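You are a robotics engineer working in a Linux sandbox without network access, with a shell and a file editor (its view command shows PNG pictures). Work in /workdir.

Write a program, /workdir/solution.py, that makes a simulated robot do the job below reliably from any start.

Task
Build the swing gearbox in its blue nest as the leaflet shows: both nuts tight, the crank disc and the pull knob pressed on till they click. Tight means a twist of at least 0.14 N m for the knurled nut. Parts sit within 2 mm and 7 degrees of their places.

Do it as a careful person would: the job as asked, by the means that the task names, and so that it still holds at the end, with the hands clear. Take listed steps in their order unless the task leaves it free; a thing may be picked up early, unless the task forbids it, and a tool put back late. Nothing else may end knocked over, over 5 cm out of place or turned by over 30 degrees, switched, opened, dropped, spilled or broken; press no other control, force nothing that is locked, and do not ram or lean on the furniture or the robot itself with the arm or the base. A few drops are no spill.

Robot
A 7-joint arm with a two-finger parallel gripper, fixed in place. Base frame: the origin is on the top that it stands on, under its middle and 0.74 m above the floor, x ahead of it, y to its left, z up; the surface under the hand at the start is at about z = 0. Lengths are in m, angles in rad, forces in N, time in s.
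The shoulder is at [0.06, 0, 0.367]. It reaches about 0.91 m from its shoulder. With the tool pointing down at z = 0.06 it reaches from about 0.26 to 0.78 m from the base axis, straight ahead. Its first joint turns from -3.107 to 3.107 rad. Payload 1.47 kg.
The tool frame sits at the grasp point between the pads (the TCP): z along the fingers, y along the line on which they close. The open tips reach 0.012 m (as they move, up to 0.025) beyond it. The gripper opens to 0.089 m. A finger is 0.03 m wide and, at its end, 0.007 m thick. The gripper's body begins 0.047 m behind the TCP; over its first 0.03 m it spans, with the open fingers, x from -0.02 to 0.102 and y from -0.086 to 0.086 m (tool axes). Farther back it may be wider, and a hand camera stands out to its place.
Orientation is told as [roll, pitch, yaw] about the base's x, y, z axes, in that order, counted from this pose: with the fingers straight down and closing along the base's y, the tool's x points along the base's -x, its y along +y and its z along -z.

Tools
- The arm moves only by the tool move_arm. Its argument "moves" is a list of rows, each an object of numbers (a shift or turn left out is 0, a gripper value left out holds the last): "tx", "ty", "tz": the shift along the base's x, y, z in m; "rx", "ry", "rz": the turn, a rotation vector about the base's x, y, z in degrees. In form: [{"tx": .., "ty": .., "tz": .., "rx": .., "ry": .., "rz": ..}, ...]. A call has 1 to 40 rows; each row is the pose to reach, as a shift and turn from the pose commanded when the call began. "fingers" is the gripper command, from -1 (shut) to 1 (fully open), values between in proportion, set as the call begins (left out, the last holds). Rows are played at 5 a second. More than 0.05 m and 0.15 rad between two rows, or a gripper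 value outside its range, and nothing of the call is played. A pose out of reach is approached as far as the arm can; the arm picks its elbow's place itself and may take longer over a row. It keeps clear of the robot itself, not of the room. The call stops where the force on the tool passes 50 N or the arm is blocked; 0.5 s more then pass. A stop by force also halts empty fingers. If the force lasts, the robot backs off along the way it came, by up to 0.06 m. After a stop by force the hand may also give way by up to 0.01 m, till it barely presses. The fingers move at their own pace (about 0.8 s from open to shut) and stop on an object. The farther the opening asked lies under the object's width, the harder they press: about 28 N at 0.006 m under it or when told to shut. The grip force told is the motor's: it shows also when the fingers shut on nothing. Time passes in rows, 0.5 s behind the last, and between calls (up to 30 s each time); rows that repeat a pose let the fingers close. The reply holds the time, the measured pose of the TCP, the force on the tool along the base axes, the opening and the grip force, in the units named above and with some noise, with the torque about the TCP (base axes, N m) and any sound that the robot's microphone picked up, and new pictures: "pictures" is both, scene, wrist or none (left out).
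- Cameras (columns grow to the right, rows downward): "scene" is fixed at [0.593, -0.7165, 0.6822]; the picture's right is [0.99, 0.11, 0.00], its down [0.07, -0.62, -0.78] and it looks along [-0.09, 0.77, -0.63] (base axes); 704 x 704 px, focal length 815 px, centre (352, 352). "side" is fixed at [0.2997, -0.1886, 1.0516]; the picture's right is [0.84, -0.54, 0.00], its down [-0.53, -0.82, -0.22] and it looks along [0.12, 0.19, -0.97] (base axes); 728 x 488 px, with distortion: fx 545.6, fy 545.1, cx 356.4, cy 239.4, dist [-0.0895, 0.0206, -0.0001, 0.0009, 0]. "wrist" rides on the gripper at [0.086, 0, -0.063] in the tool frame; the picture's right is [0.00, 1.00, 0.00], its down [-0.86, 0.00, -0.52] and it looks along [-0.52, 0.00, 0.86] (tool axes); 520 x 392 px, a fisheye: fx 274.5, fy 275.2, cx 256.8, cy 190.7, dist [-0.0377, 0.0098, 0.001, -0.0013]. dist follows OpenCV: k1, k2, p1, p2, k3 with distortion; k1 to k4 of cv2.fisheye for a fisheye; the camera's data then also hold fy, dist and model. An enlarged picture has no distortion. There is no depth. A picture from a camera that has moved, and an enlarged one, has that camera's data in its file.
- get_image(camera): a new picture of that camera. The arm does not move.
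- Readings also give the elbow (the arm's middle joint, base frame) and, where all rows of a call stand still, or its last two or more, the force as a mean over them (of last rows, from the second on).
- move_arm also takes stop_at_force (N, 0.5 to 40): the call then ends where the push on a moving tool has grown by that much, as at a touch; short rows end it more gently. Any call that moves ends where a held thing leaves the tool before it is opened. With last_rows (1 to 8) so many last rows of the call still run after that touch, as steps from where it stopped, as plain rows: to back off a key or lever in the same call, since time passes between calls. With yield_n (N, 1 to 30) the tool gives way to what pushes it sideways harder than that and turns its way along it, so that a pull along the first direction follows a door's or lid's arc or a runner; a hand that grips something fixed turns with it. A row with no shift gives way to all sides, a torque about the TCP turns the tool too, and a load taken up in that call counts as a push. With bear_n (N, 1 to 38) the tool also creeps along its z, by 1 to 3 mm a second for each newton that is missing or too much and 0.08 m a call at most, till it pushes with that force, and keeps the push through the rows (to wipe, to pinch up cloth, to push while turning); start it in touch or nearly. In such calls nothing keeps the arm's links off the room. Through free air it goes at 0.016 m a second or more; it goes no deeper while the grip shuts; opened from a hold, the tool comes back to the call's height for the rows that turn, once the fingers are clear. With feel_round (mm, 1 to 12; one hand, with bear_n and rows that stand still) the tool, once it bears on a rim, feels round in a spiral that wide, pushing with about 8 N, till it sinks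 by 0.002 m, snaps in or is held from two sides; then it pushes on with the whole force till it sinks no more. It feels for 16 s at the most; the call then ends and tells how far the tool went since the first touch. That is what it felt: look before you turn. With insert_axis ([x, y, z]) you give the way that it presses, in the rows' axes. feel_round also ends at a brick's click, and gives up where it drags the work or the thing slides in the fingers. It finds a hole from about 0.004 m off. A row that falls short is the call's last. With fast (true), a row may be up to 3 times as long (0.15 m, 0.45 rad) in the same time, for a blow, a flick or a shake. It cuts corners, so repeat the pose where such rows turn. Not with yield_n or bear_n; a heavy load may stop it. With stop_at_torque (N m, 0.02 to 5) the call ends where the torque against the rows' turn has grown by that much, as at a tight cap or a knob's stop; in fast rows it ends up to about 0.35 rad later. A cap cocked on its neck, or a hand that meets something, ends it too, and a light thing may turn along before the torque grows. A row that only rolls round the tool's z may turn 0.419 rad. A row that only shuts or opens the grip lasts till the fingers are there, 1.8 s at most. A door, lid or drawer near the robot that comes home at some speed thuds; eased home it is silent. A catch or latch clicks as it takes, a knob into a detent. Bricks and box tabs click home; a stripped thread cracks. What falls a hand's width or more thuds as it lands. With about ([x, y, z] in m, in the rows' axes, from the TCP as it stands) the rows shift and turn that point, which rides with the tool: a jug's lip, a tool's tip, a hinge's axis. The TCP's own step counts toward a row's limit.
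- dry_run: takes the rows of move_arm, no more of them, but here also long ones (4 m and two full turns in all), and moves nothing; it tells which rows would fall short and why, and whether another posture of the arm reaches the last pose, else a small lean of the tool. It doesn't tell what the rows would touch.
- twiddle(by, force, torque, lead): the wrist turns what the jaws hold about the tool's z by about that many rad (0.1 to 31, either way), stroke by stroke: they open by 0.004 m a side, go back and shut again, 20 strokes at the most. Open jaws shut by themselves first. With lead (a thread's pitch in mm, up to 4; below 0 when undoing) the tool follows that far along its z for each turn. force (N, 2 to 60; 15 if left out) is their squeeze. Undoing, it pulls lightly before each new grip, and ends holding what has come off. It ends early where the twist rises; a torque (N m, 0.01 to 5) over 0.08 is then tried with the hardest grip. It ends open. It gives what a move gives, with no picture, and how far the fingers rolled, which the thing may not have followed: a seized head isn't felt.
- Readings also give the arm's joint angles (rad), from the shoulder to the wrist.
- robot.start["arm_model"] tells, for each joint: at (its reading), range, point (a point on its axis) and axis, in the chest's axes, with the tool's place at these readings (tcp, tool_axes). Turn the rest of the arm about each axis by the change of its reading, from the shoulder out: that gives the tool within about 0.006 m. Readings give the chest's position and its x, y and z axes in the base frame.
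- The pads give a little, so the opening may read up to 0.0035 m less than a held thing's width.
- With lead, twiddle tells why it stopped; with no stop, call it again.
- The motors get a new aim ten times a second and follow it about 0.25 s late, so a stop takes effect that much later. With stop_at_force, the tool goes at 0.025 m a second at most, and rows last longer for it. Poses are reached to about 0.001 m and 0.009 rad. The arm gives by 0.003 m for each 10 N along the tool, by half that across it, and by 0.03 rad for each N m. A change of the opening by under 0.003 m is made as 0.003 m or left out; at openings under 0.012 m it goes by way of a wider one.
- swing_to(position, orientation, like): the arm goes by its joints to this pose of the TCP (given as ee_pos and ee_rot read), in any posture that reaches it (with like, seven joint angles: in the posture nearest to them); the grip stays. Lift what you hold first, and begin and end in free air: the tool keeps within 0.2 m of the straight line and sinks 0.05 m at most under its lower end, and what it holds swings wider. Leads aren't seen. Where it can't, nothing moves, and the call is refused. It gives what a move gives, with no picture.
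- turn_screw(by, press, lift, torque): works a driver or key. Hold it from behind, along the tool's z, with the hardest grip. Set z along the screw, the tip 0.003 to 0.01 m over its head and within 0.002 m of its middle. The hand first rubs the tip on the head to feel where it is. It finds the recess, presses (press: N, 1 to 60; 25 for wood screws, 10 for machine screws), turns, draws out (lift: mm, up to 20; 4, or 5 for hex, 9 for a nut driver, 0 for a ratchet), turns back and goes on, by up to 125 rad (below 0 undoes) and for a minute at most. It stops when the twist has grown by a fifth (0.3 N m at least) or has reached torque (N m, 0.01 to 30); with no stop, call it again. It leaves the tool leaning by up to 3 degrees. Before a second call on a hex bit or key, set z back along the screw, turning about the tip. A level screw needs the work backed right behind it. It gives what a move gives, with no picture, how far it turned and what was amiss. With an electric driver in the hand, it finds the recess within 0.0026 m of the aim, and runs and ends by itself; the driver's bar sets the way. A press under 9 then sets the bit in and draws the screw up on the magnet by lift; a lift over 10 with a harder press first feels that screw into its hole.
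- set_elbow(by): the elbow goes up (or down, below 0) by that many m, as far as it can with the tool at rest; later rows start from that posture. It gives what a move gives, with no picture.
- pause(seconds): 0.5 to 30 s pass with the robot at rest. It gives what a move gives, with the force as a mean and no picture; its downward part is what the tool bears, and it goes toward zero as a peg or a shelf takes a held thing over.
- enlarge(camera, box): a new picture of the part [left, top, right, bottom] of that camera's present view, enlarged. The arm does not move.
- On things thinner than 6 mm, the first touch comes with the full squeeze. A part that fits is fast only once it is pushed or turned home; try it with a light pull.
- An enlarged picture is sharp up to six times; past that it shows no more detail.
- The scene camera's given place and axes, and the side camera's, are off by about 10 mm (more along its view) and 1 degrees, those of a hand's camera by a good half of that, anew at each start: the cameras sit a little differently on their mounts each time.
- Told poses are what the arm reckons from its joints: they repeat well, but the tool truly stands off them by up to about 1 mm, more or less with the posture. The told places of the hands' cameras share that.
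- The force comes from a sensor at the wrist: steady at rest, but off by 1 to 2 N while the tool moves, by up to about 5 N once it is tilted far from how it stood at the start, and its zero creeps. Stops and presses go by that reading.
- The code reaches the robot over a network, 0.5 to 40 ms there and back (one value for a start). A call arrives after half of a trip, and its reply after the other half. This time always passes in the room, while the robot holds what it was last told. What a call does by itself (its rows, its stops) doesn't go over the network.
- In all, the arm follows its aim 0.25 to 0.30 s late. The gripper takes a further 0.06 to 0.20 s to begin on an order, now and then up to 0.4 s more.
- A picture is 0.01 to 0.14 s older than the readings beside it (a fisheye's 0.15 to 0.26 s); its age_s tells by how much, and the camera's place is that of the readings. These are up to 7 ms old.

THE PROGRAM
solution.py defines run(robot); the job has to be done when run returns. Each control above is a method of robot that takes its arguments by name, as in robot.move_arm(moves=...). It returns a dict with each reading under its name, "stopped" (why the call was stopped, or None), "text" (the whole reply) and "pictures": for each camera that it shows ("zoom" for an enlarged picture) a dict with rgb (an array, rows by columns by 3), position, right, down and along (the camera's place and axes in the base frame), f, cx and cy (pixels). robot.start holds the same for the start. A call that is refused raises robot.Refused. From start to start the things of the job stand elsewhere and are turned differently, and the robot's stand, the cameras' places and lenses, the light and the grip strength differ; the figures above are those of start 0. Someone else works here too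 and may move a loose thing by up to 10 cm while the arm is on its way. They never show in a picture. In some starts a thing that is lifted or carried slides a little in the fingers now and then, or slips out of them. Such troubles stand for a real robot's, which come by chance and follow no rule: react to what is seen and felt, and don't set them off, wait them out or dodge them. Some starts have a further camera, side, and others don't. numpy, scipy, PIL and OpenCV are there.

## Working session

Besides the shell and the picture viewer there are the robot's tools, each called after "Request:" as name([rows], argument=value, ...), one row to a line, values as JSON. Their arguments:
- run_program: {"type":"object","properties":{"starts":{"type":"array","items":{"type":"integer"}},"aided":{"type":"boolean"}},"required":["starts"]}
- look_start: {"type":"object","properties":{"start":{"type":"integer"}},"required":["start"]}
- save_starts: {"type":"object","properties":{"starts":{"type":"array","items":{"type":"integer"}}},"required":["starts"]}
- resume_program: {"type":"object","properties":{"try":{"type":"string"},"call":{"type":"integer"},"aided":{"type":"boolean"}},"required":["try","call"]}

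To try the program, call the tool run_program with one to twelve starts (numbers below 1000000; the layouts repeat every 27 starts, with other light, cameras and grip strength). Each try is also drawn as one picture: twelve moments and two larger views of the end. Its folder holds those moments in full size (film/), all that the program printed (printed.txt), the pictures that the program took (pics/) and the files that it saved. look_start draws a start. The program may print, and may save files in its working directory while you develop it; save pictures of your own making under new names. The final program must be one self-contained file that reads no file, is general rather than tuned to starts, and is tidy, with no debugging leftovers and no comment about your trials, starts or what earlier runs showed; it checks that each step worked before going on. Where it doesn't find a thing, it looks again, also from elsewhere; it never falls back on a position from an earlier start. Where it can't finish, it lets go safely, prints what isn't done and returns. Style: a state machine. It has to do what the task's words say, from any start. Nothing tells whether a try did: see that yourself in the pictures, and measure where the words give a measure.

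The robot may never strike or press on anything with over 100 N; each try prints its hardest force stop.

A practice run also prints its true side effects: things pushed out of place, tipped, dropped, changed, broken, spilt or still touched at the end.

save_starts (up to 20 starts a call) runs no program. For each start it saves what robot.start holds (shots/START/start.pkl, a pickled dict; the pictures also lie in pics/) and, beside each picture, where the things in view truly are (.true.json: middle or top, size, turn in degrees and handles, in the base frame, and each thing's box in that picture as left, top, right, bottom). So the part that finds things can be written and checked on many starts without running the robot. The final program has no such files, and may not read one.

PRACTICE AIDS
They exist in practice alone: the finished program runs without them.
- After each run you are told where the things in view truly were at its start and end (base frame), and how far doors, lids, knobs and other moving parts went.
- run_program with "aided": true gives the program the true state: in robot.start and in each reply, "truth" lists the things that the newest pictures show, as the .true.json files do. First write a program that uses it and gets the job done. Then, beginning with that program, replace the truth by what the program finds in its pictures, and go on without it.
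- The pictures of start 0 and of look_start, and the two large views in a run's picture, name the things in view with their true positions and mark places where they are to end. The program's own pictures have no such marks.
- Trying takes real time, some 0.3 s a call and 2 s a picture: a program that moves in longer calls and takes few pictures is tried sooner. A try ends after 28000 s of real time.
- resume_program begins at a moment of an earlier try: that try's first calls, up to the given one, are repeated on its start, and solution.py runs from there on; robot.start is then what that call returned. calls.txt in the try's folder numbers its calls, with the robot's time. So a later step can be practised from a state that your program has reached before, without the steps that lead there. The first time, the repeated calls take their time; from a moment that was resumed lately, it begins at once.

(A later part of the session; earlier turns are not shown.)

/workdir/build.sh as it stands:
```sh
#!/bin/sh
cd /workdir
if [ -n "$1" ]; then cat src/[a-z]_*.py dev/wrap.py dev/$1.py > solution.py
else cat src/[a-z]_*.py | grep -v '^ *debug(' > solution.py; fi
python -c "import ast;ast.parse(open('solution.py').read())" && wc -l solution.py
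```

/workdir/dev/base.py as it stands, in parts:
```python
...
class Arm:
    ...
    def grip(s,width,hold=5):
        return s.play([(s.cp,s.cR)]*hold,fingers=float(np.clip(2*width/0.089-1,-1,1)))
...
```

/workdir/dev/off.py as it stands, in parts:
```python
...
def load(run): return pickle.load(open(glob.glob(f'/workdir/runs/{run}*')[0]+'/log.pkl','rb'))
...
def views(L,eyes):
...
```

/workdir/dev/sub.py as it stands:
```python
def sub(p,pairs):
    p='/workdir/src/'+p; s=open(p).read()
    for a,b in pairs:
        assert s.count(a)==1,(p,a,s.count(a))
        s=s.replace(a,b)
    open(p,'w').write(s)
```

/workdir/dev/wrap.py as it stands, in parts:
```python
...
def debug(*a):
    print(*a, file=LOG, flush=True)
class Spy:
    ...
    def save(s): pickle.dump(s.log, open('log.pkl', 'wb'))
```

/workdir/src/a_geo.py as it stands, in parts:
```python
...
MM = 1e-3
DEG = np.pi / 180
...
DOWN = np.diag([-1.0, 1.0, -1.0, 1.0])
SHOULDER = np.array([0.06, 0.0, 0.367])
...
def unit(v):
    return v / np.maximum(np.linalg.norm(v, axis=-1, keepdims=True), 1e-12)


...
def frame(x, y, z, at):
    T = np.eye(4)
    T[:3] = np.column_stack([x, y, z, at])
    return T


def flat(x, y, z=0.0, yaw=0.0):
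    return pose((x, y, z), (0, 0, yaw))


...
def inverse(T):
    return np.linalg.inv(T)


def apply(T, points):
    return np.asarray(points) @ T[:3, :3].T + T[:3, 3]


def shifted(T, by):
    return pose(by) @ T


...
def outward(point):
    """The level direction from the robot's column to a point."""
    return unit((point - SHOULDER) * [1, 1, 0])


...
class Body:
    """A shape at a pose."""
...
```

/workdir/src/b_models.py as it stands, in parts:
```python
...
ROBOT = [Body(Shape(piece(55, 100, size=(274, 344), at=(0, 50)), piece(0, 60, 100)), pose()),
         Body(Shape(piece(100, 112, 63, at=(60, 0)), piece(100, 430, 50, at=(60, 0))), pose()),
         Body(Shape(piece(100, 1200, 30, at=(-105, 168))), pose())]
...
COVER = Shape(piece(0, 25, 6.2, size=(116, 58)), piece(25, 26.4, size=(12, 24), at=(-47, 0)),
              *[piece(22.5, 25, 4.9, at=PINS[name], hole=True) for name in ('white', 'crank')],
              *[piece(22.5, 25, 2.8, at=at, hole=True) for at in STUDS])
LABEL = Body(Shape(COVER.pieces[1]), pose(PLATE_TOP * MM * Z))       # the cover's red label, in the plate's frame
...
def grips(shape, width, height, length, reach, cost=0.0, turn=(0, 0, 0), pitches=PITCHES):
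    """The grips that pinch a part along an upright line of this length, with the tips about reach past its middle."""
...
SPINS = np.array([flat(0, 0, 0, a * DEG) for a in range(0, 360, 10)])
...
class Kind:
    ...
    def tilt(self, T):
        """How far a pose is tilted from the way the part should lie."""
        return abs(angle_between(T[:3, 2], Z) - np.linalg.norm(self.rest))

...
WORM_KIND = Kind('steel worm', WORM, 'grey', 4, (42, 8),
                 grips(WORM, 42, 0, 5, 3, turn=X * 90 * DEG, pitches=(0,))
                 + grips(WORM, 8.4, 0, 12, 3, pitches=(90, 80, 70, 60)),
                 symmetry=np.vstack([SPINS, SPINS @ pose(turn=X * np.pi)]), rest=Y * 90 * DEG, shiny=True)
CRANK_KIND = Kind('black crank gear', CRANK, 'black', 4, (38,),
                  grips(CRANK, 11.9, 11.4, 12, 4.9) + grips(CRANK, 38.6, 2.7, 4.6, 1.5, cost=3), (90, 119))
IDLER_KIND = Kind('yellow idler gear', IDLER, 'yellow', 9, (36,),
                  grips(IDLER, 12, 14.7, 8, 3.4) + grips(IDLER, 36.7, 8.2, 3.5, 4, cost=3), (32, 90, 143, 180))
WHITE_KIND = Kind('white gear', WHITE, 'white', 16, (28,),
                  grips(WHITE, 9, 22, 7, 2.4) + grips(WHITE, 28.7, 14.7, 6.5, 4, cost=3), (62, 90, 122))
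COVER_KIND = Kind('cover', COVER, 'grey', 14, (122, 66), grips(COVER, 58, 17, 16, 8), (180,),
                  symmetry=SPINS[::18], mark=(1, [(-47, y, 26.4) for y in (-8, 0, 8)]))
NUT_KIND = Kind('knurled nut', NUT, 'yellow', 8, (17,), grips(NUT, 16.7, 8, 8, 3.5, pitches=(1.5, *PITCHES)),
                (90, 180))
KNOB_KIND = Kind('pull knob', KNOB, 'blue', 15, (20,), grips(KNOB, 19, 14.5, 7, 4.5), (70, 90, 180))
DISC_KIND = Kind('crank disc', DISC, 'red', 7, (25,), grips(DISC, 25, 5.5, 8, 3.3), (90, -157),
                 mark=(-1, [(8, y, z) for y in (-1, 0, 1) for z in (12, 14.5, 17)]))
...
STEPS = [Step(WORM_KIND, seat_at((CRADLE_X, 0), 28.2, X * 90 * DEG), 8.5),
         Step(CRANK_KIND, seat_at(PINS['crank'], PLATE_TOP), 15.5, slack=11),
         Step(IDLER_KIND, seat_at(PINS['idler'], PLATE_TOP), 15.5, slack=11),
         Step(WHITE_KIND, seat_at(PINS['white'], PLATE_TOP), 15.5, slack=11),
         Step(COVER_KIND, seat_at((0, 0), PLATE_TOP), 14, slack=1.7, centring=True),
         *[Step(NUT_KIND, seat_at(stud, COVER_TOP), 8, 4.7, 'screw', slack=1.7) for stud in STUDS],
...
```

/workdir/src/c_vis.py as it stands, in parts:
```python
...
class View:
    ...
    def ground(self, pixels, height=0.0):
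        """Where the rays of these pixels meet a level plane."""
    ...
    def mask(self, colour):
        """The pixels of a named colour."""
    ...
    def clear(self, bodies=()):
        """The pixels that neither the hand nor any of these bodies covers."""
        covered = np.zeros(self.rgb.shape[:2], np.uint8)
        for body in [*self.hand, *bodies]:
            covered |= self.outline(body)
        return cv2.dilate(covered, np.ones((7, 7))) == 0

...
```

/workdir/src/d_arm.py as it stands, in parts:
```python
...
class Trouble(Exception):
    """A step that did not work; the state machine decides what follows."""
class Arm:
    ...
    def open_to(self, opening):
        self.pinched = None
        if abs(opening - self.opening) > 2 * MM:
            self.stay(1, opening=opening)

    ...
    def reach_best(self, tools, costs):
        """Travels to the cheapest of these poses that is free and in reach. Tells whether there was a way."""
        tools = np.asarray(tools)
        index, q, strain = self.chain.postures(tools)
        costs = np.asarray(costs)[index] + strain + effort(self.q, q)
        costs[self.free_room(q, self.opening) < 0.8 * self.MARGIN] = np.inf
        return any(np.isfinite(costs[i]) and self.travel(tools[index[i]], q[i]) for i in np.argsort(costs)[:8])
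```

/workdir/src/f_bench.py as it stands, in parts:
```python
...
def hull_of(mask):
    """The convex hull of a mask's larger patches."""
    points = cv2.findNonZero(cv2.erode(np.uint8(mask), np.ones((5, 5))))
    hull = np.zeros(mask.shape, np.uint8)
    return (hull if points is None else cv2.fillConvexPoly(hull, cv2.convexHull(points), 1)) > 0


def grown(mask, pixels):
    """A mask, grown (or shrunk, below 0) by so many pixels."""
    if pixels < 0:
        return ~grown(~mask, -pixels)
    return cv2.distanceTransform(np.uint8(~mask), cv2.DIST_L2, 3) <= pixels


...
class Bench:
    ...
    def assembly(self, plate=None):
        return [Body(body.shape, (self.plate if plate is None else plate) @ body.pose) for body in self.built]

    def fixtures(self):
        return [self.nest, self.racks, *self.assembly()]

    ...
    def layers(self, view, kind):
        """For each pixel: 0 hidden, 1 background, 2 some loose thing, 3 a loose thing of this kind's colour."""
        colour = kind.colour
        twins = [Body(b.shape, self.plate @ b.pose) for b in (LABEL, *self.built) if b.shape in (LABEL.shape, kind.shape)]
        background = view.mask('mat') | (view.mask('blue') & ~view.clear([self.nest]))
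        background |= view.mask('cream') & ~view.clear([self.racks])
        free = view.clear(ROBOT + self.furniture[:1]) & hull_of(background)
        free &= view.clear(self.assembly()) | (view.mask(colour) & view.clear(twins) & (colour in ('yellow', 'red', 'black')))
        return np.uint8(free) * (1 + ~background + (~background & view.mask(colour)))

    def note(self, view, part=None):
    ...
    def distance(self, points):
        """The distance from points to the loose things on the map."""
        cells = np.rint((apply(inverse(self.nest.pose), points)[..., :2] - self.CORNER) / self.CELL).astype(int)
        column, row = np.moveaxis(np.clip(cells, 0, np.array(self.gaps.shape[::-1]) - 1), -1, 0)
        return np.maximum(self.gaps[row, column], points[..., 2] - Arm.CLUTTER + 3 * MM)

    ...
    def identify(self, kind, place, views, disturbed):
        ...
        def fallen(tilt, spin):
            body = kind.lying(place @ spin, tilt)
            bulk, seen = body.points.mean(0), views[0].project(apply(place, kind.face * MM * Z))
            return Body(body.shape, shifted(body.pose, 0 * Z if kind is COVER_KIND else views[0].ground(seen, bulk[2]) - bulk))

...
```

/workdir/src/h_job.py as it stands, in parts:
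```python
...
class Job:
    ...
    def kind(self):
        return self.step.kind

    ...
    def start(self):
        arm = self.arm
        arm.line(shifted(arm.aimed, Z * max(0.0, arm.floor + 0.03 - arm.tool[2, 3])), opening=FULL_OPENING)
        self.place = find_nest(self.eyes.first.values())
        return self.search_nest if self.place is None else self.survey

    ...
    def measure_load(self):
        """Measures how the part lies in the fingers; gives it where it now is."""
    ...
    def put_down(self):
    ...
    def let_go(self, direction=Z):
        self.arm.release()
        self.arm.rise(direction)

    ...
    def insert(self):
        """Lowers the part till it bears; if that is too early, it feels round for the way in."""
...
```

```bash
cd /workdir && export OMP_NUM_THREADS=1 OPENBLAS_NUM_THREADS=1; time python -m dev.t_reg 015 d; sed -n '/#22[0-9] /,/#24[0-9] /p' runs/015_start62/debug.txt | grep -E "identify|STATE|TROUBLE" | head -20
```

```text
155
015_start58/ 113 cover v1 n4 s0.97 l0.95 t180/0 d[ 0.33 -0.19 -1.8 ] BAD
015_start61/ 135 cover v1 n4 s0.97 l0.97 t180/0 d[ 0.95  0.21 -2.05] BAD
015_start62/ 113 cover v1 n4 s0.97 l0.97 t180/0 d[ 0.33 -0.36 -1.25] BAD
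015_start62/ 129 cover v1 n4 s0.97 l0.93 t180/0 d[-0.14 -0.06 -1.29] BAD
015_start62/ 232 knurled nut v2 n23 s0.38 l0.34 t88/0 d[-0.54  2.19 -1.27] NONE
015_start64/ 120 cover v1 n4 s0.98 l0.95 t180/0 d[-0.12  1.71 -1.56] BAD
015_start64/ 124 cover v2 n4 s0.93 l0.95 t180/0 d[-0.48  1.69 -1.92] BAD
015_start67/ 166 cover v1 n4 s0.97 l0.95 t180/0 d[ 1.82 -0.23 -1.62] BAD
015_start67/ 170 cover v2 n4 s0.92 l0.92 t180/0 d[ 1.48  0.12 -1.96] BAD
015_start67/ 181 cover v1 n4 s0.97 l0.95 t180/0 d[ 2.13  0.22 -1.43] BAD
015_start67/ 185 cover v2 n4 s0.91 l0.92 t180/0 d[ 1.41  0.01 -1.76] BAD
015_start68/ 92 black crank gear v1 n41 s0.46 l0.95 t6/12 d[-0.07 -2.22  0.53] BAD
015_start68/ 166 cover v1 n4 s0.87 l0.97 t177/0 d[-1.36 -0.86 -2.28] BAD
015_start69/ 110 cover v1 n4 s0.97 l0.97 t180/0 d[ 0.04 -0.62 -1.82] BAD
015_start75/ 134 yellow idler gear v1 n59 s0.50 l0.49 t0/180 d[-0.91  0.39 -2.15] BAD
015_start75/ 137 yellow idler gear v2 n59 s0.49 l0.48 t0/180 d[-0.57 -0.23  1.53] BAD
015_start75/ 197 yellow idler gear no lead/truth 1 0
015_start75/ 200 yellow idler gear no lead/truth 1 0
STATE find
STATE look_round
STATE find
identify knurled nut [[0.69, 0.58], [0.86, 0.58]] 2 0.69 0.58 [ 0.184 -0.131  0.047] 0
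STATE approach
identify knurled nut [[0.22, 0.16], [0.48, 0.25], [0.24, 0.16]] 21 0.38 0.35 [ 0.183 -0.13   0.048] 88
TROUBLE the knurled nut is no longer where it was
STATE recover
STATE find
STATE look_round
STATE find
real	4m54.464s
user	9m27.668s
sys	0m0.838s
```

```bash
cd /workdir && python - <<'E'
import sys; sys.path.insert(0,'dev')
from sub import sub
sub('b_models.py',[("grips(COVER, 58, 17, 16, 8), (180,),","grips(COVER, 58, 17, 16, 8),")])
sub('f_bench.py',[
("shifted(body.pose, 0 * Z if kind is COVER_KIND else views[0].ground(seen, bulk[2]) - bulk))","shifted(body.pose, views[0].ground(seen, bulk[2]) - bulk))"),
('''        colour = kind.colour
        twins = [Body(b.shape, self.plate @ b.pose) for b in (LABEL, *self.built) if b.shape in (LABEL.shape, kind.shape)]
        background = view.mask('mat') | (view.mask('blue') & ~view.clear([self.nest]))
        background |= view.mask('cream') & ~view.clear([self.racks])
        free = view.clear(ROBOT + self.furniture[:1]) & hull_of(background)
        free &= view.clear(self.assembly()) | (view.mask(colour) & view.clear(twins) & (colour in ('yellow', 'red', 'black')))
        return np.uint8(free) * (1 + ~background + (~background & view.mask(colour)))
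''','''        alike, gearbox = view.mask(kind.colour), ~view.clear(self.assembly())
        background = view.mask('mat') | (view.mask('blue') & ~view.clear([self.nest]))
        background |= view.mask('cream') & ~view.clear([self.racks])
        free = view.clear(ROBOT + self.furniture[:1]) & hull_of(background)
        if kind.colour in ('grey', 'white'):
            free &= ~gearbox
        else:
            twins = [LABEL] * (kind.colour == 'red') + [body for body in self.built if body.shape is kind.shape]
            free &= view.clear([Body(body.shape, self.plate @ body.pose) for body in twins])
            background = np.where(grown(gearbox, -4), ~alike, background | (gearbox & ~alike))
        return np.uint8(free) * (1 + ~background + (~background & alike))
'''),
])
E
cat > dev/r7.py <<'E'
import warnings; warnings.simplefilter('ignore')
NAME = {WORM_KIND.name: 'steel worm', COVER_KIND.name: 'gearbox cover', CRANK_KIND.name: 'crank gear', IDLER_KIND.name: 'idler gear', WHITE_KIND.name: 'worm gear', NUT_KIND.name: 'knurled nut', KNOB_KIND.name: 'pull knob', DISC_KIND.name: 'crank disc'}
def truth_of(job, near):
    ts = [t for t in job.robot.truth if t['name'] == NAME[job.kind.name]]
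    return min(ts, key=lambda t: np.linalg.norm(np.array(t['centre']) - near)) if ts else {'tilt': None, 'centre': None}
def free_spot(job, rnd):
    b = job.bench; spots = b.grid[::10, ::10].reshape(-1, 3); n = apply(inverse(b.nest.pose), spots)
    gaps = np.min([body.distance(spots + 3 * MM * Z) for body in [b, *b.fixtures()]], 0)
    gaps = np.min([gaps, *[body.distance(spots + 0.07 * Z) - 0.08 for body in b.furniture + ROBOT]], 0)
    r = np.linalg.norm((spots - SHOULDER)[:, :2], axis=1)
    return spots[np.argmax(np.minimum(gaps, 0.05) - 0.3 * np.maximum(np.abs(r - 0.45) - 0.12, 0) - (np.abs(n[:, 0]) > 0.35) - (n[:, 1] < -0.24) + 0.02 * rnd.random(len(r)))] * [1, 1, 0]
class Dropper(Job):
    def grasp(s):
        t = truth_of(s, s.part.middle); s.story.append(f"{t['tilt']}/{s.kind.tilt(s.part.pose) / DEG:.0f}p{s.grip.pitch / DEG:.0f}")
        return super().grasp()
    def carry(s):
        if s.dropped_once: return super().carry()
        arm, rnd = s.arm, s.rnd; s.kind.grips = s.all; s.dropped_once = True
        spot = free_spot(s, rnd); want = rnd.uniform(70, 170); tools, costs = [], []
        for lean in range(30, 111, 10):
            for az in range(-180, 180, 30):
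                for h in (0.07, 0.09, 0.11):
                    for sg in (1, -1):
                        d = apply(flat(0, 0, 0, az * DEG), outward(spot)); z = d * np.sin(lean * DEG) - Z * np.cos(lean * DEG); y = sg * unit(np.cross(d, Z)); x = np.cross(y, z)
                        T = frame(x, y, z, spot + h * Z); tools.append(T); costs.append(0.08 * abs(s.kind.tilt(T @ arm.load.pose) / DEG - want) + 40 * h)
        k = np.argsort(costs)[:200]
        ok = arm.reach_best(np.array(tools)[k], np.array(costs)[k])
        debug('DROP', s.kind.name, ok, round(s.kind.tilt(arm.tool @ arm.load.pose) / DEG), arm.tool[:3, 3])
        arm.load = None; arm.open_to(s.grip.width + 0.03); s.robot.pause(seconds=1.5); s.story.append('drop')
        arm.reach_best([flat(*spot[:2], 0.16) @ sp @ DOWN for sp in SPINS[::4]], np.zeros(9))
        raise Trouble('dropped')
    def aim(s):
        held = s.measure_load(); t = truth_of(s, held.middle)
        print('RESULT', s.kind.name, s.story, 'held', t['tilt'], round(s.kind.tilt(held.pose) / DEG), 'troubles', s.troubles)
        s.put_down(); s.steps.pop(0)
        return s.begin_step
    def give_up(s):
        print('RESULT GAVE UP', s.kind.name, s.story); s.let_go(); s.steps.pop(0); return s.begin_step
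    def begin_step(s):
        s.story, s.dropped_once = [], False
        if s.steps:
            s.all = s.kind.grips; s.kind.grips = [g for g in s.all if abs(g.pitch - 45 * DEG) < 0.01] or s.all
        return super().begin_step()
    def recover(s):
        if s.steps: s.kind.grips = s.all
        return super().recover()
def run(robot):
    spy = Spy(robot); job = Dropper(spy); job.rnd = np.random.default_rng(int(abs(robot.start['ee_pos'][1]) * 1e4))
    job.steps = [STEPS[i] for i in (1, 2, 3, 5, 7, 8)]
    try: job.run()
    except Exception: traceback.print_exc(); debug(traceback.format_exc())
    spy.save(); pickle.dump((job.eyes.trim, job.bench.nest.pose, job.bench.plate, job.arm.furniture[1].pose), open('cal.pkl', 'wb'))
E
./build.sh r7
```

```text
1891 solution.py
```

Request:
run_program(starts=[0,1,4,5,12,14,22,26], aided=true)

```text
start 0: the program ran to its end; ended at 634 s after 393 calls; force stops 0; side effects: none; picture: runs/018_start0/film.png
truly, at the start (base frame, m): crank gear middle [0.134, 0.306, 0.017], turned 113.0 degrees; idler gear middle [0.558, 0.048, 0.01], turned -163.0 degrees; worm gear middle [0.378, 0.227, 0.018], turned -152.0 degrees; steel worm middle [0.496, -0.132, 0.004], turned 13.0 degrees; gearbox cover middle [0.619, -0.117, 0.014], turned 134.0 degrees; knurled nut middle [0.6, -0.188, 0.006], turned 2.0 degrees; knurled nut middle [0.758, -0.168, 0.006], turned 60.0 degrees; crank disc middle [0.452, -0.078, 0.009], turned -66.0 degrees; pull knob middle [0.516, -0.295, 0.01], turned -53.0 degrees
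truly, at the end (base frame, m): crank gear middle [0.357, 0.113, 0.02], turned 20.0 degrees; idler gear middle [0.38, -0.048, 0.01], turned -148.0 degrees; worm gear middle [0.405, -0.144, 0.018], turned -150.0 degrees; steel worm middle [0.496, -0.132, 0.004], turned 13.0 degrees; gearbox cover middle [0.619, -0.117, 0.014], turned 134.0 degrees; knurled nut middle [0.553, 0.071, 0.006], turned 118.0 degrees; knurled nut middle [0.758, -0.168, 0.006], turned 60.0 degrees; crank disc middle [0.426, -0.085, 0.009], turned -58.0 degrees; pull knob middle [0.446, 0.129, 0.01], turned -66.0 degrees; gearbox plate middle [0.443, 0.03, 0.028], turned -39.0 degrees; gearbox leaflet middle [0.584, 0.261, 0.133], turned -34.0 degrees
carry: stopped on the way: the held thing left the tool; the commanded pose is now the measured one
set_down: there is no free spot for the black crank gear
set_down: there is no free spot for the black crank gear
set_down: there is no free spot for the black crank gear
set_down: there is no free spot for the black crank gear
set_down: there is no free spot for the black crank gear
RESULT GAVE UP black crank gear ['0/0p45', '119/119p75']
carry: dropped
RESULT yellow idler gear ['0/0p45', 'drop', '0/1p0'] held 0 0 troubles 1
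carry: dropped
RESULT white gear ['0/0p45', 'drop', '0/0p0'] held 1 1 troubles 1
carry: dropped
RESULT knurled nut ['0/0p45', 'drop', '90/94p60', '90/89p45', '90/90p45', '0/0p0'] held 1 0 troubles 4
carry: dropped
RESULT pull knob ['0/0p45', 'drop', '180/179p135', '90/90p45', '0/0p0'] held 0 0 troubles 3
carry: dropped
RESULT crank disc ['0/0p45', 'drop', '0/0p0'] held 0 0 troubles 1
The gearbox is built.

start 1: the program ran to its end; ended at 566 s after 341 calls; force stops 0; side effects: none; picture: runs/018_start1/film.png
truly, at the start (base frame, m): crank gear middle [0.006, 0.28, 0.017], turned -156.0 degrees; idler gear middle [0.212, 0.413, 0.01], turned -90.0 degrees; worm gear middle [0.338, 0.385, 0.018], turned 177.0 degrees; steel worm middle [0.105, 0.277, 0.004], turned -55.0 degrees; gearbox cover middle [0.543, 0.289, 0.014], turned -12.0 degrees; knurled nut middle [0.512, 0.212, 0.006], turned -75.0 degrees; knurled nut middle [0.4, 0.349, 0.006], turned 173.0 degrees; crank disc middle [0.665, 0.364, 0.009], turned 142.0 degrees; pull knob middle [0.603, 0.093, 0.01], turned -132.0 degrees; gearbox plate middle [0.356, 0.257, 0.028], turned -7.0 degrees
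truly, at the end (base frame, m): crank gear middle [0.362, 0.135, 0.017], turned 48.0 degrees; idler gear middle [0.445, 0.147, 0.01], turned -161.0 degrees; worm gear middle [0.328, 0.361, 0.018], turned 133.0 degrees; steel worm middle [0.105, 0.277, 0.004], turned -55.0 degrees; gearbox cover middle [0.543, 0.289, 0.014], turned -12.0 degrees; knurled nut middle [0.491, 0.202, 0.006], turned -68.0 degrees; knurled nut middle [0.386, 0.373, 0.006], turned -105.0 degrees; crank disc middle [0.522, 0.119, 0.009], turned -23.0 degrees; pull knob middle [0.388, 0.353, 0.01], turned 132.0 degrees; gearbox plate middle [0.356, 0.257, 0.028], turned -7.0 degrees; gearbox leaflet middle [0.388, 0.534, 0.133], turned -7.0 degrees
carry: dropped
RESULT black crank gear ['0/0p45', 'drop', '0/0p0'] held 0 1 troubles 1
carry: dropped
RESULT yellow idler gear ['0/1p45', 'drop', '0/0p0'] held 2 0 troubles 1
carry: dropped
RESULT white gear ['0/0p45', 'drop', '61/62p22'] held 2 2 troubles 1
carry: dropped
RESULT knurled nut ['0/0p45', 'drop', '0/0p0'] held 0 0 troubles 1
carry: dropped
RESULT pull knob ['0/0p45', 'drop', 'None/179p135', '90/91p45', '0/0p0'] held 1 0 troubles 3
carry: dropped
RESULT crank disc ['0/0p45', 'drop', '90/90p45', '0/0p0'] held 0 0 troubles 2
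The gearbox is built.

start 4: the program crashed; ended at 1 s after 1 calls; force stops 0; side effects: none; picture: runs/018_start4/film.png
truly, at the start (base frame, m): crank gear middle [0.762, 0.296, 0.017], turned -32.0 degrees; idler gear middle [0.685, 0.196, 0.01], turned -163.0 degrees; worm gear middle [0.665, 0.381, 0.018], turned 69.0 degrees; steel worm middle [0.636, 0.142, 0.004], turned -37.0 degrees; gearbox cover middle [0.482, 0.026, 0.014], turned -65.0 degrees; knurled nut middle [0.229, 0.244, 0.006], turned 155.0 degrees; knurled nut middle [0.268, -0.076, 0.006], turned -94.0 degrees; crank disc middle [0.325, 0.006, 0.009], turned 91.0 degrees; pull knob middle [0.415, 0.331, 0.01], turned 96.0 degrees; gearbox leaflet middle [0.72, -0.003, 0.133], turned -130.0 degrees; gearbox plate middle [0.536, 0.191, 0.028], turned -128.0 degrees
truly, at the end (base frame, m): crank gear middle [0.762, 0.296, 0.017], turned -32.0 degrees; idler gear middle [0.685, 0.196, 0.01], turned -163.0 degrees; worm gear middle [0.665, 0.381, 0.018], turned 69.0 degrees; steel worm middle [0.636, 0.142, 0.004], turned -37.0 degrees; gearbox cover middle [0.482, 0.026, 0.014], turned -65.0 degrees; knurled nut middle [0.229, 0.244, 0.006], turned 155.0 degrees; knurled nut middle [0.268, -0.076, 0.006], turned -94.0 degrees; crank disc middle [0.325, 0.006, 0.009], turned 91.0 degrees; pull knob middle [0.415, 0.331, 0.01], turned 96.0 degrees; gearbox leaflet middle [0.72, -0.003, 0.133], turned -130.0 degrees; gearbox plate middle [0.536, 0.191, 0.028], turned -128.0 degrees
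survey: there is no way to a good view
Traceback (most recent call last):
  File "solution.py", line 1889, in run
    try: job.run()
         ~~~~~~~^^
  File "solution.py", line 1414, in run
    state = state()
  File "solution.py", line 1884, in recover
    if s.steps: s.kind.grips = s.all
                               ^^^^^
AttributeError: 'Dropper' object has no attribute 'all'
Traceback (most recent call last):
  File "solution.py", line 1891, in run
    spy.save(); pickle.dump((job.eyes.trim, job.bench.nest.pose, job.bench.plate, job.arm.furniture[1].pose), open('cal.pkl', 'wb'))
                                            ^^^^^^^^^^^^^^
AttributeError: 'NoneType' object has no attribute 'nest'

start 5: the program ran to its end; ended at 651 s after 375 calls; force stops 0; side effects: none; picture: runs/018_start5/film.png
truly, at the start (base frame, m): crank gear middle [0.261, 0.353, 0.017], turned -74.0 degrees; idler gear middle [0.037, 0.308, 0.01], turned -168.0 degrees; worm gear middle [0.311, 0.15, 0.018], turned -65.0 degrees; steel worm middle [0.374, 0.076, 0.004], turned -164.0 degrees; gearbox cover middle [0.473, -0.127, 0.014], turned -99.0 degrees; knurled nut middle [0.542, -0.242, 0.006], turned -51.0 degrees; knurled nut middle [0.583, -0.168, 0.006], turned -11.0 degrees; crank disc middle [0.178, -0.114, 0.009], turned 141.0 degrees; pull knob middle [0.43, -0.257, 0.01], turned 130.0 degrees; gearbox plate middle [0.304, 0.019, 0.028], turned -51.0 degrees; gearbox leaflet middle [0.498, 0.169, 0.133], turned -49.0 degrees
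truly, at the end (base frame, m): crank gear middle [0.373, -0.13, 0.017], turned -35.0 degrees; idler gear middle [0.325, -0.195, 0.01], turned 4.0 degrees; worm gear middle [0.402, 0.024, 0.018], turned -120.0 degrees; steel worm middle [0.374, 0.076, 0.004], turned -164.0 degrees; gearbox cover middle [0.473, -0.127, 0.014], turned -99.0 degrees; knurled nut middle [0.406, -0.075, 0.006], turned 10.0 degrees; knurled nut middle [0.571, -0.144, 0.006], turned 71.0 degrees; crank disc middle [0.406, -0.233, 0.009], turned -112.0 degrees; pull knob middle [0.395, -0.06, 0.01], turned 85.0 degrees; gearbox plate middle [0.304, 0.019, 0.028], turned -51.0 degrees; gearbox leaflet middle [0.498, 0.169, 0.133], turned -49.0 degrees
carry: dropped
RESULT black crank gear ['0/0p45', 'drop', '0/0p0'] held 0 0 troubles 1
carry: dropped
RESULT yellow idler gear ['0/0p45', 'drop', '0/0p0'] held 0 1 troubles 1
carry: dropped
RESULT white gear ['0/0p45', 'drop', '0/0p0'] held 1 1 troubles 1
carry: dropped
RESULT knurled nut ['0/0p45', 'drop', '0/0p0'] held 1 0 troubles 1
carry: dropped
RESULT pull knob ['0/0p45', 'drop', 'None/180p135', '90/90p45', '0/0p8'] held 0 0 troubles 3
carry: dropped
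RESULT crank disc ['0/0p45', 'drop', '157/158p120', '84/85p45', '0/0p0'] held 0 0 troubles 3
The gearbox is built.

start 12: the program ran to its end; ended at 512 s after 323 calls; force stops 0; side effects: none; picture: runs/018_start12/film.png
truly, at the start (base frame, m): crank gear middle [0.381, -0.342, 0.017], turned -6.0 degrees; idler gear middle [0.395, -0.102, 0.01], turned 62.0 degrees; worm gear middle [0.366, 0.106, 0.018], turned -18.0 degrees; steel worm middle [0.14, -0.233, 0.004], turned 146.0 degrees; gearbox cover middle [0.026, -0.544, 0.014], turned -164.0 degrees; knurled nut middle [0.189, -0.234, 0.006], turned -77.0 degrees; knurled nut middle [0.318, -0.406, 0.006], turned 140.0 degrees; crank disc middle [0.04, -0.294, 0.009], turned -56.0 degrees; pull knob middle [0.334, -0.17, 0.01], turned -160.0 degrees; gearbox leaflet middle [0.541, -0.245, 0.133], turned -92.0 degrees; gearbox plate middle [0.261, -0.248, 0.028], turned -90.0 degrees
truly, at the end (base frame, m): crank gear middle [0.181, -0.407, 0.017], turned -35.0 degrees; idler gear middle [0.16, -0.307, 0.01], turned 27.0 degrees; worm gear middle [0.361, -0.247, 0.018], turned 27.0 degrees; steel worm middle [0.14, -0.233, 0.004], turned 146.0 degrees; gearbox cover middle [0.026, -0.544, 0.014], turned -164.0 degrees; knurled nut middle [0.189, -0.233, 0.006], turned -74.0 degrees; knurled nut middle [0.261, -0.389, 0.006], turned 160.0 degrees; crank disc middle [0.342, -0.387, 0.009], turned -67.0 degrees; pull knob middle [0.361, -0.167, 0.01], turned -171.0 degrees; gearbox plate middle [0.261, -0.248, 0.028], turned -90.0 degrees; gearbox leaflet middle [0.541, -0.245, 0.133], turned -92.0 degrees
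carry: dropped
RESULT black crank gear ['0/0p45', 'drop', '0/0p0'] held 0 1 troubles 1
carry: dropped
RESULT yellow idler gear ['0/1p45', 'drop', '0/0p0'] held 0 0 troubles 1
carry: dropped
RESULT white gear ['0/0p45', 'drop', '122/123p90', '61/62p22', '0/0p0'] held 1 1 troubles 3
carry: dropped
RESULT knurled nut ['0/0p45', 'drop', '0/0p0'] held 0 1 troubles 1
carry: dropped
RESULT pull knob ['0/0p45', 'drop', '90/90p45', '0/0p0'] held 0 0 troubles 2
carry: dropped
RESULT crank disc ['0/0p45', 'drop', '0/0p0'] held 0 0 troubles 1
The gearbox is built.

start 14: the program ran to its end; ended at 580 s after 352 calls; force stops 0; side effects: none; picture: runs/018_start14/film.png
truly, at the start (base frame, m): crank gear middle [0.111, 0.349, 0.021], turned -122.0 degrees; idler gear middle [0.367, 0.361, 0.01], turned 24.0 degrees; worm gear middle [0.465, 0.364, 0.018], turned 38.0 degrees; steel worm middle [0.251, 0.347, 0.004], turned -87.0 degrees; gearbox cover middle [0.533, 0.159, 0.014], turned -60.0 degrees; knurled nut middle [0.613, 0.256, 0.006], turned -14.0 degrees; knurled nut middle [0.396, 0.057, 0.006], turned 146.0 degrees; crank disc middle [0.671, 0.002, 0.009], turned 115.0 degrees; pull knob middle [0.519, 0.303, 0.01], turned 34.0 degrees; gearbox leaflet middle [0.351, 0.522, 0.133], turned -5.0 degrees; gearbox plate middle [0.359, 0.237, 0.028], turned -5.0 degrees
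truly, at the end (base frame, m): crank gear middle [0.39, 0.133, 0.017], turned 112.0 degrees; idler gear middle [0.348, 0.34, 0.01], turned -60.0 degrees; worm gear middle [0.466, 0.087, 0.018], turned 0.0 degrees; steel worm middle [0.251, 0.347, 0.004], turned -87.0 degrees; gearbox cover middle [0.533, 0.159, 0.014], turned -60.0 degrees; knurled nut middle [0.613, 0.256, 0.006], turned -14.0 degrees; knurled nut middle [0.384, 0.056, 0.008], turned 163.0 degrees; crank disc middle [0.448, 0.329, 0.009], turned -13.0 degrees; pull knob middle [0.485, 0.307, 0.01], turned -46.0 degrees; gearbox plate middle [0.359, 0.237, 0.028], turned -5.0 degrees; gearbox leaflet middle [0.351, 0.522, 0.133], turned -5.0 degrees
carry: dropped
RESULT black crank gear ['12/12p45', 'drop', '0/0p0'] held 0 1 troubles 1
carry: dropped
RESULT yellow idler gear ['0/1p45', 'drop', '0/0p0'] held 0 0 troubles 1
aim: stopped on the way: the held thing left the tool; the commanded pose is now the measured one
RESULT yellow idler gear ['0/1p45', 'drop', '0/0p0', '142/143p105', '0/0p0'] held 0 0 troubles 3
carry: dropped
RESULT white gear ['0/0p45', 'drop', '0/0p0'] held 1 1 troubles 1
carry: dropped
RESULT knurled nut ['0/0p45', 'drop', '50/0p0'] held 52 0 troubles 1
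carry: dropped
RESULT pull knob ['0/0p45', 'drop', 'None/179p135', '90/92p60', '0/0p0'] held 0 0 troubles 3
carry: dropped
RESULT crank disc ['0/0p45', 'drop', '0/0p0'] held 0 0 troubles 1
The gearbox is built.

start 22: the program ran to its end; ended at 552 s after 331 calls; force stops 0; side effects: none; picture: runs/018_start22/film.png
truly, at the start (base frame, m): crank gear middle [-0.006, 0.354, 0.017], turned -28.0 degrees; idler gear middle [0.305, 0.372, 0.01], turned 22.0 degrees; worm gear middle [0.478, 0.182, 0.018], turned 58.0 degrees; steel worm middle [0.004, 0.426, 0.004], turned -43.0 degrees; gearbox cover middle [0.626, 0.412, 0.014], turned -130.0 degrees; knurled nut middle [0.624, 0.13, 0.006], turned 63.0 degrees; knurled nut middle [0.605, 0.254, 0.006], turned -136.0 degrees; crank disc middle [0.675, 0.24, 0.009], turned 94.0 degrees; pull knob middle [0.424, 0.052, 0.01], turned -43.0 degrees; gearbox plate middle [0.357, 0.261, 0.028], turned -3.0 degrees; gearbox leaflet middle [0.295, 0.535, 0.133], turned -7.0 degrees
truly, at the end (base frame, m): crank gear middle [0.371, 0.14, 0.017], turned -101.0 degrees; idler gear middle [0.518, 0.274, 0.01], turned -15.0 degrees; worm gear middle [0.472, 0.156, 0.018], turned 113.0 degrees; steel worm middle [0.004, 0.426, 0.004], turned -43.0 degrees; gearbox cover middle [0.626, 0.412, 0.014], turned -130.0 degrees; knurled nut middle [0.576, 0.237, 0.008], turned -140.0 degrees; knurled nut middle [0.529, 0.112, 0.006], turned -83.0 degrees; crank disc middle [0.362, 0.342, 0.009], turned 11.0 degrees; pull knob middle [0.428, 0.077, 0.01], turned -20.0 degrees; gearbox plate middle [0.357, 0.261, 0.028], turned -3.0 degrees; gearbox leaflet middle [0.295, 0.535, 0.133], turned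 -7.0 degrees
carry: dropped
RESULT black crank gear ['0/0p45', 'drop', '0/0p0'] held 0 1 troubles 1
carry: dropped
RESULT yellow idler gear ['0/0p45', 'drop', '0/0p0'] held 1 0 troubles 1
carry: dropped
RESULT white gear ['0/0p45', 'drop', '61/62p22'] held 1 0 troubles 1
carry: dropped
RESULT knurled nut ['0/0p45', 'drop', '0/0p0'] held 0 1 troubles 1
approach: the pull knob is no longer where it was
carry: dropped
RESULT pull knob ['70/70p32', 'drop', 'None/179p135', '90/90p45', '68/68p22'] held 2 2 troubles 4
carry: dropped
RESULT crank disc ['0/0p45', 'drop', '0/0p0'] held 0 0 troubles 1
The gearbox is built.

start 26: the program ran to its end; ended at 619 s after 366 calls; force stops 0; side effects: none; picture: runs/018_start26/film.png
truly, at the start (base frame, m): crank gear middle [0.603, 0.43, 0.017], turned -143.0 degrees; idler gear middle [0.709, 0.153, 0.01], turned 111.0 degrees; worm gear middle [0.379, 0.085, 0.018], turned -154.0 degrees; steel worm middle [0.581, 0.073, 0.004], turned 155.0 degrees; gearbox cover middle [0.401, -0.109, 0.014], turned -149.0 degrees; knurled nut middle [0.329, -0.006, 0.006], turned -3.0 degrees; knurled nut middle [0.327, 0.057, 0.006], turned -126.0 degrees; crank disc middle [0.542, -0.039, 0.009], turned -74.0 degrees; pull knob middle [0.261, 0.054, 0.01], turned 171.0 degrees; gearbox plate middle [0.52, 0.138, 0.028], turned -136.0 degrees; gearbox leaflet middle [0.709, -0.066, 0.133], turned -138.0 degrees
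truly, at the end (base frame, m): 
carry: dropped
RESULT black crank gear ['0/0p45', 'drop', '0/0p0'] held 0 0 troubles 1
carry: dropped
RESULT yellow idler gear ['0/1p45', 'drop', '0/0p0'] held 0 0 troubles 1
carry: dropped
RESULT white gear ['0/0p45', 'drop', '0/0p0'] held 1 0 troubles 1
carry: dropped
RESULT knurled nut ['0/0p45', 'drop', 'None/0p0'] held None 1 troubles 1
carry: dropped
RESULT pull knob ['None/0p45', 'drop', 'None/179p135', 'None/179p135', 'None/91p60', 'None/0p0'] held None 0 troubles 4
carry: dropped
RESULT crank disc ['None/0p45', 'drop', 'None/158p135', 'None/84p45', 'None/0p0'] held None 0 troubles 3
The gearbox is built.
```

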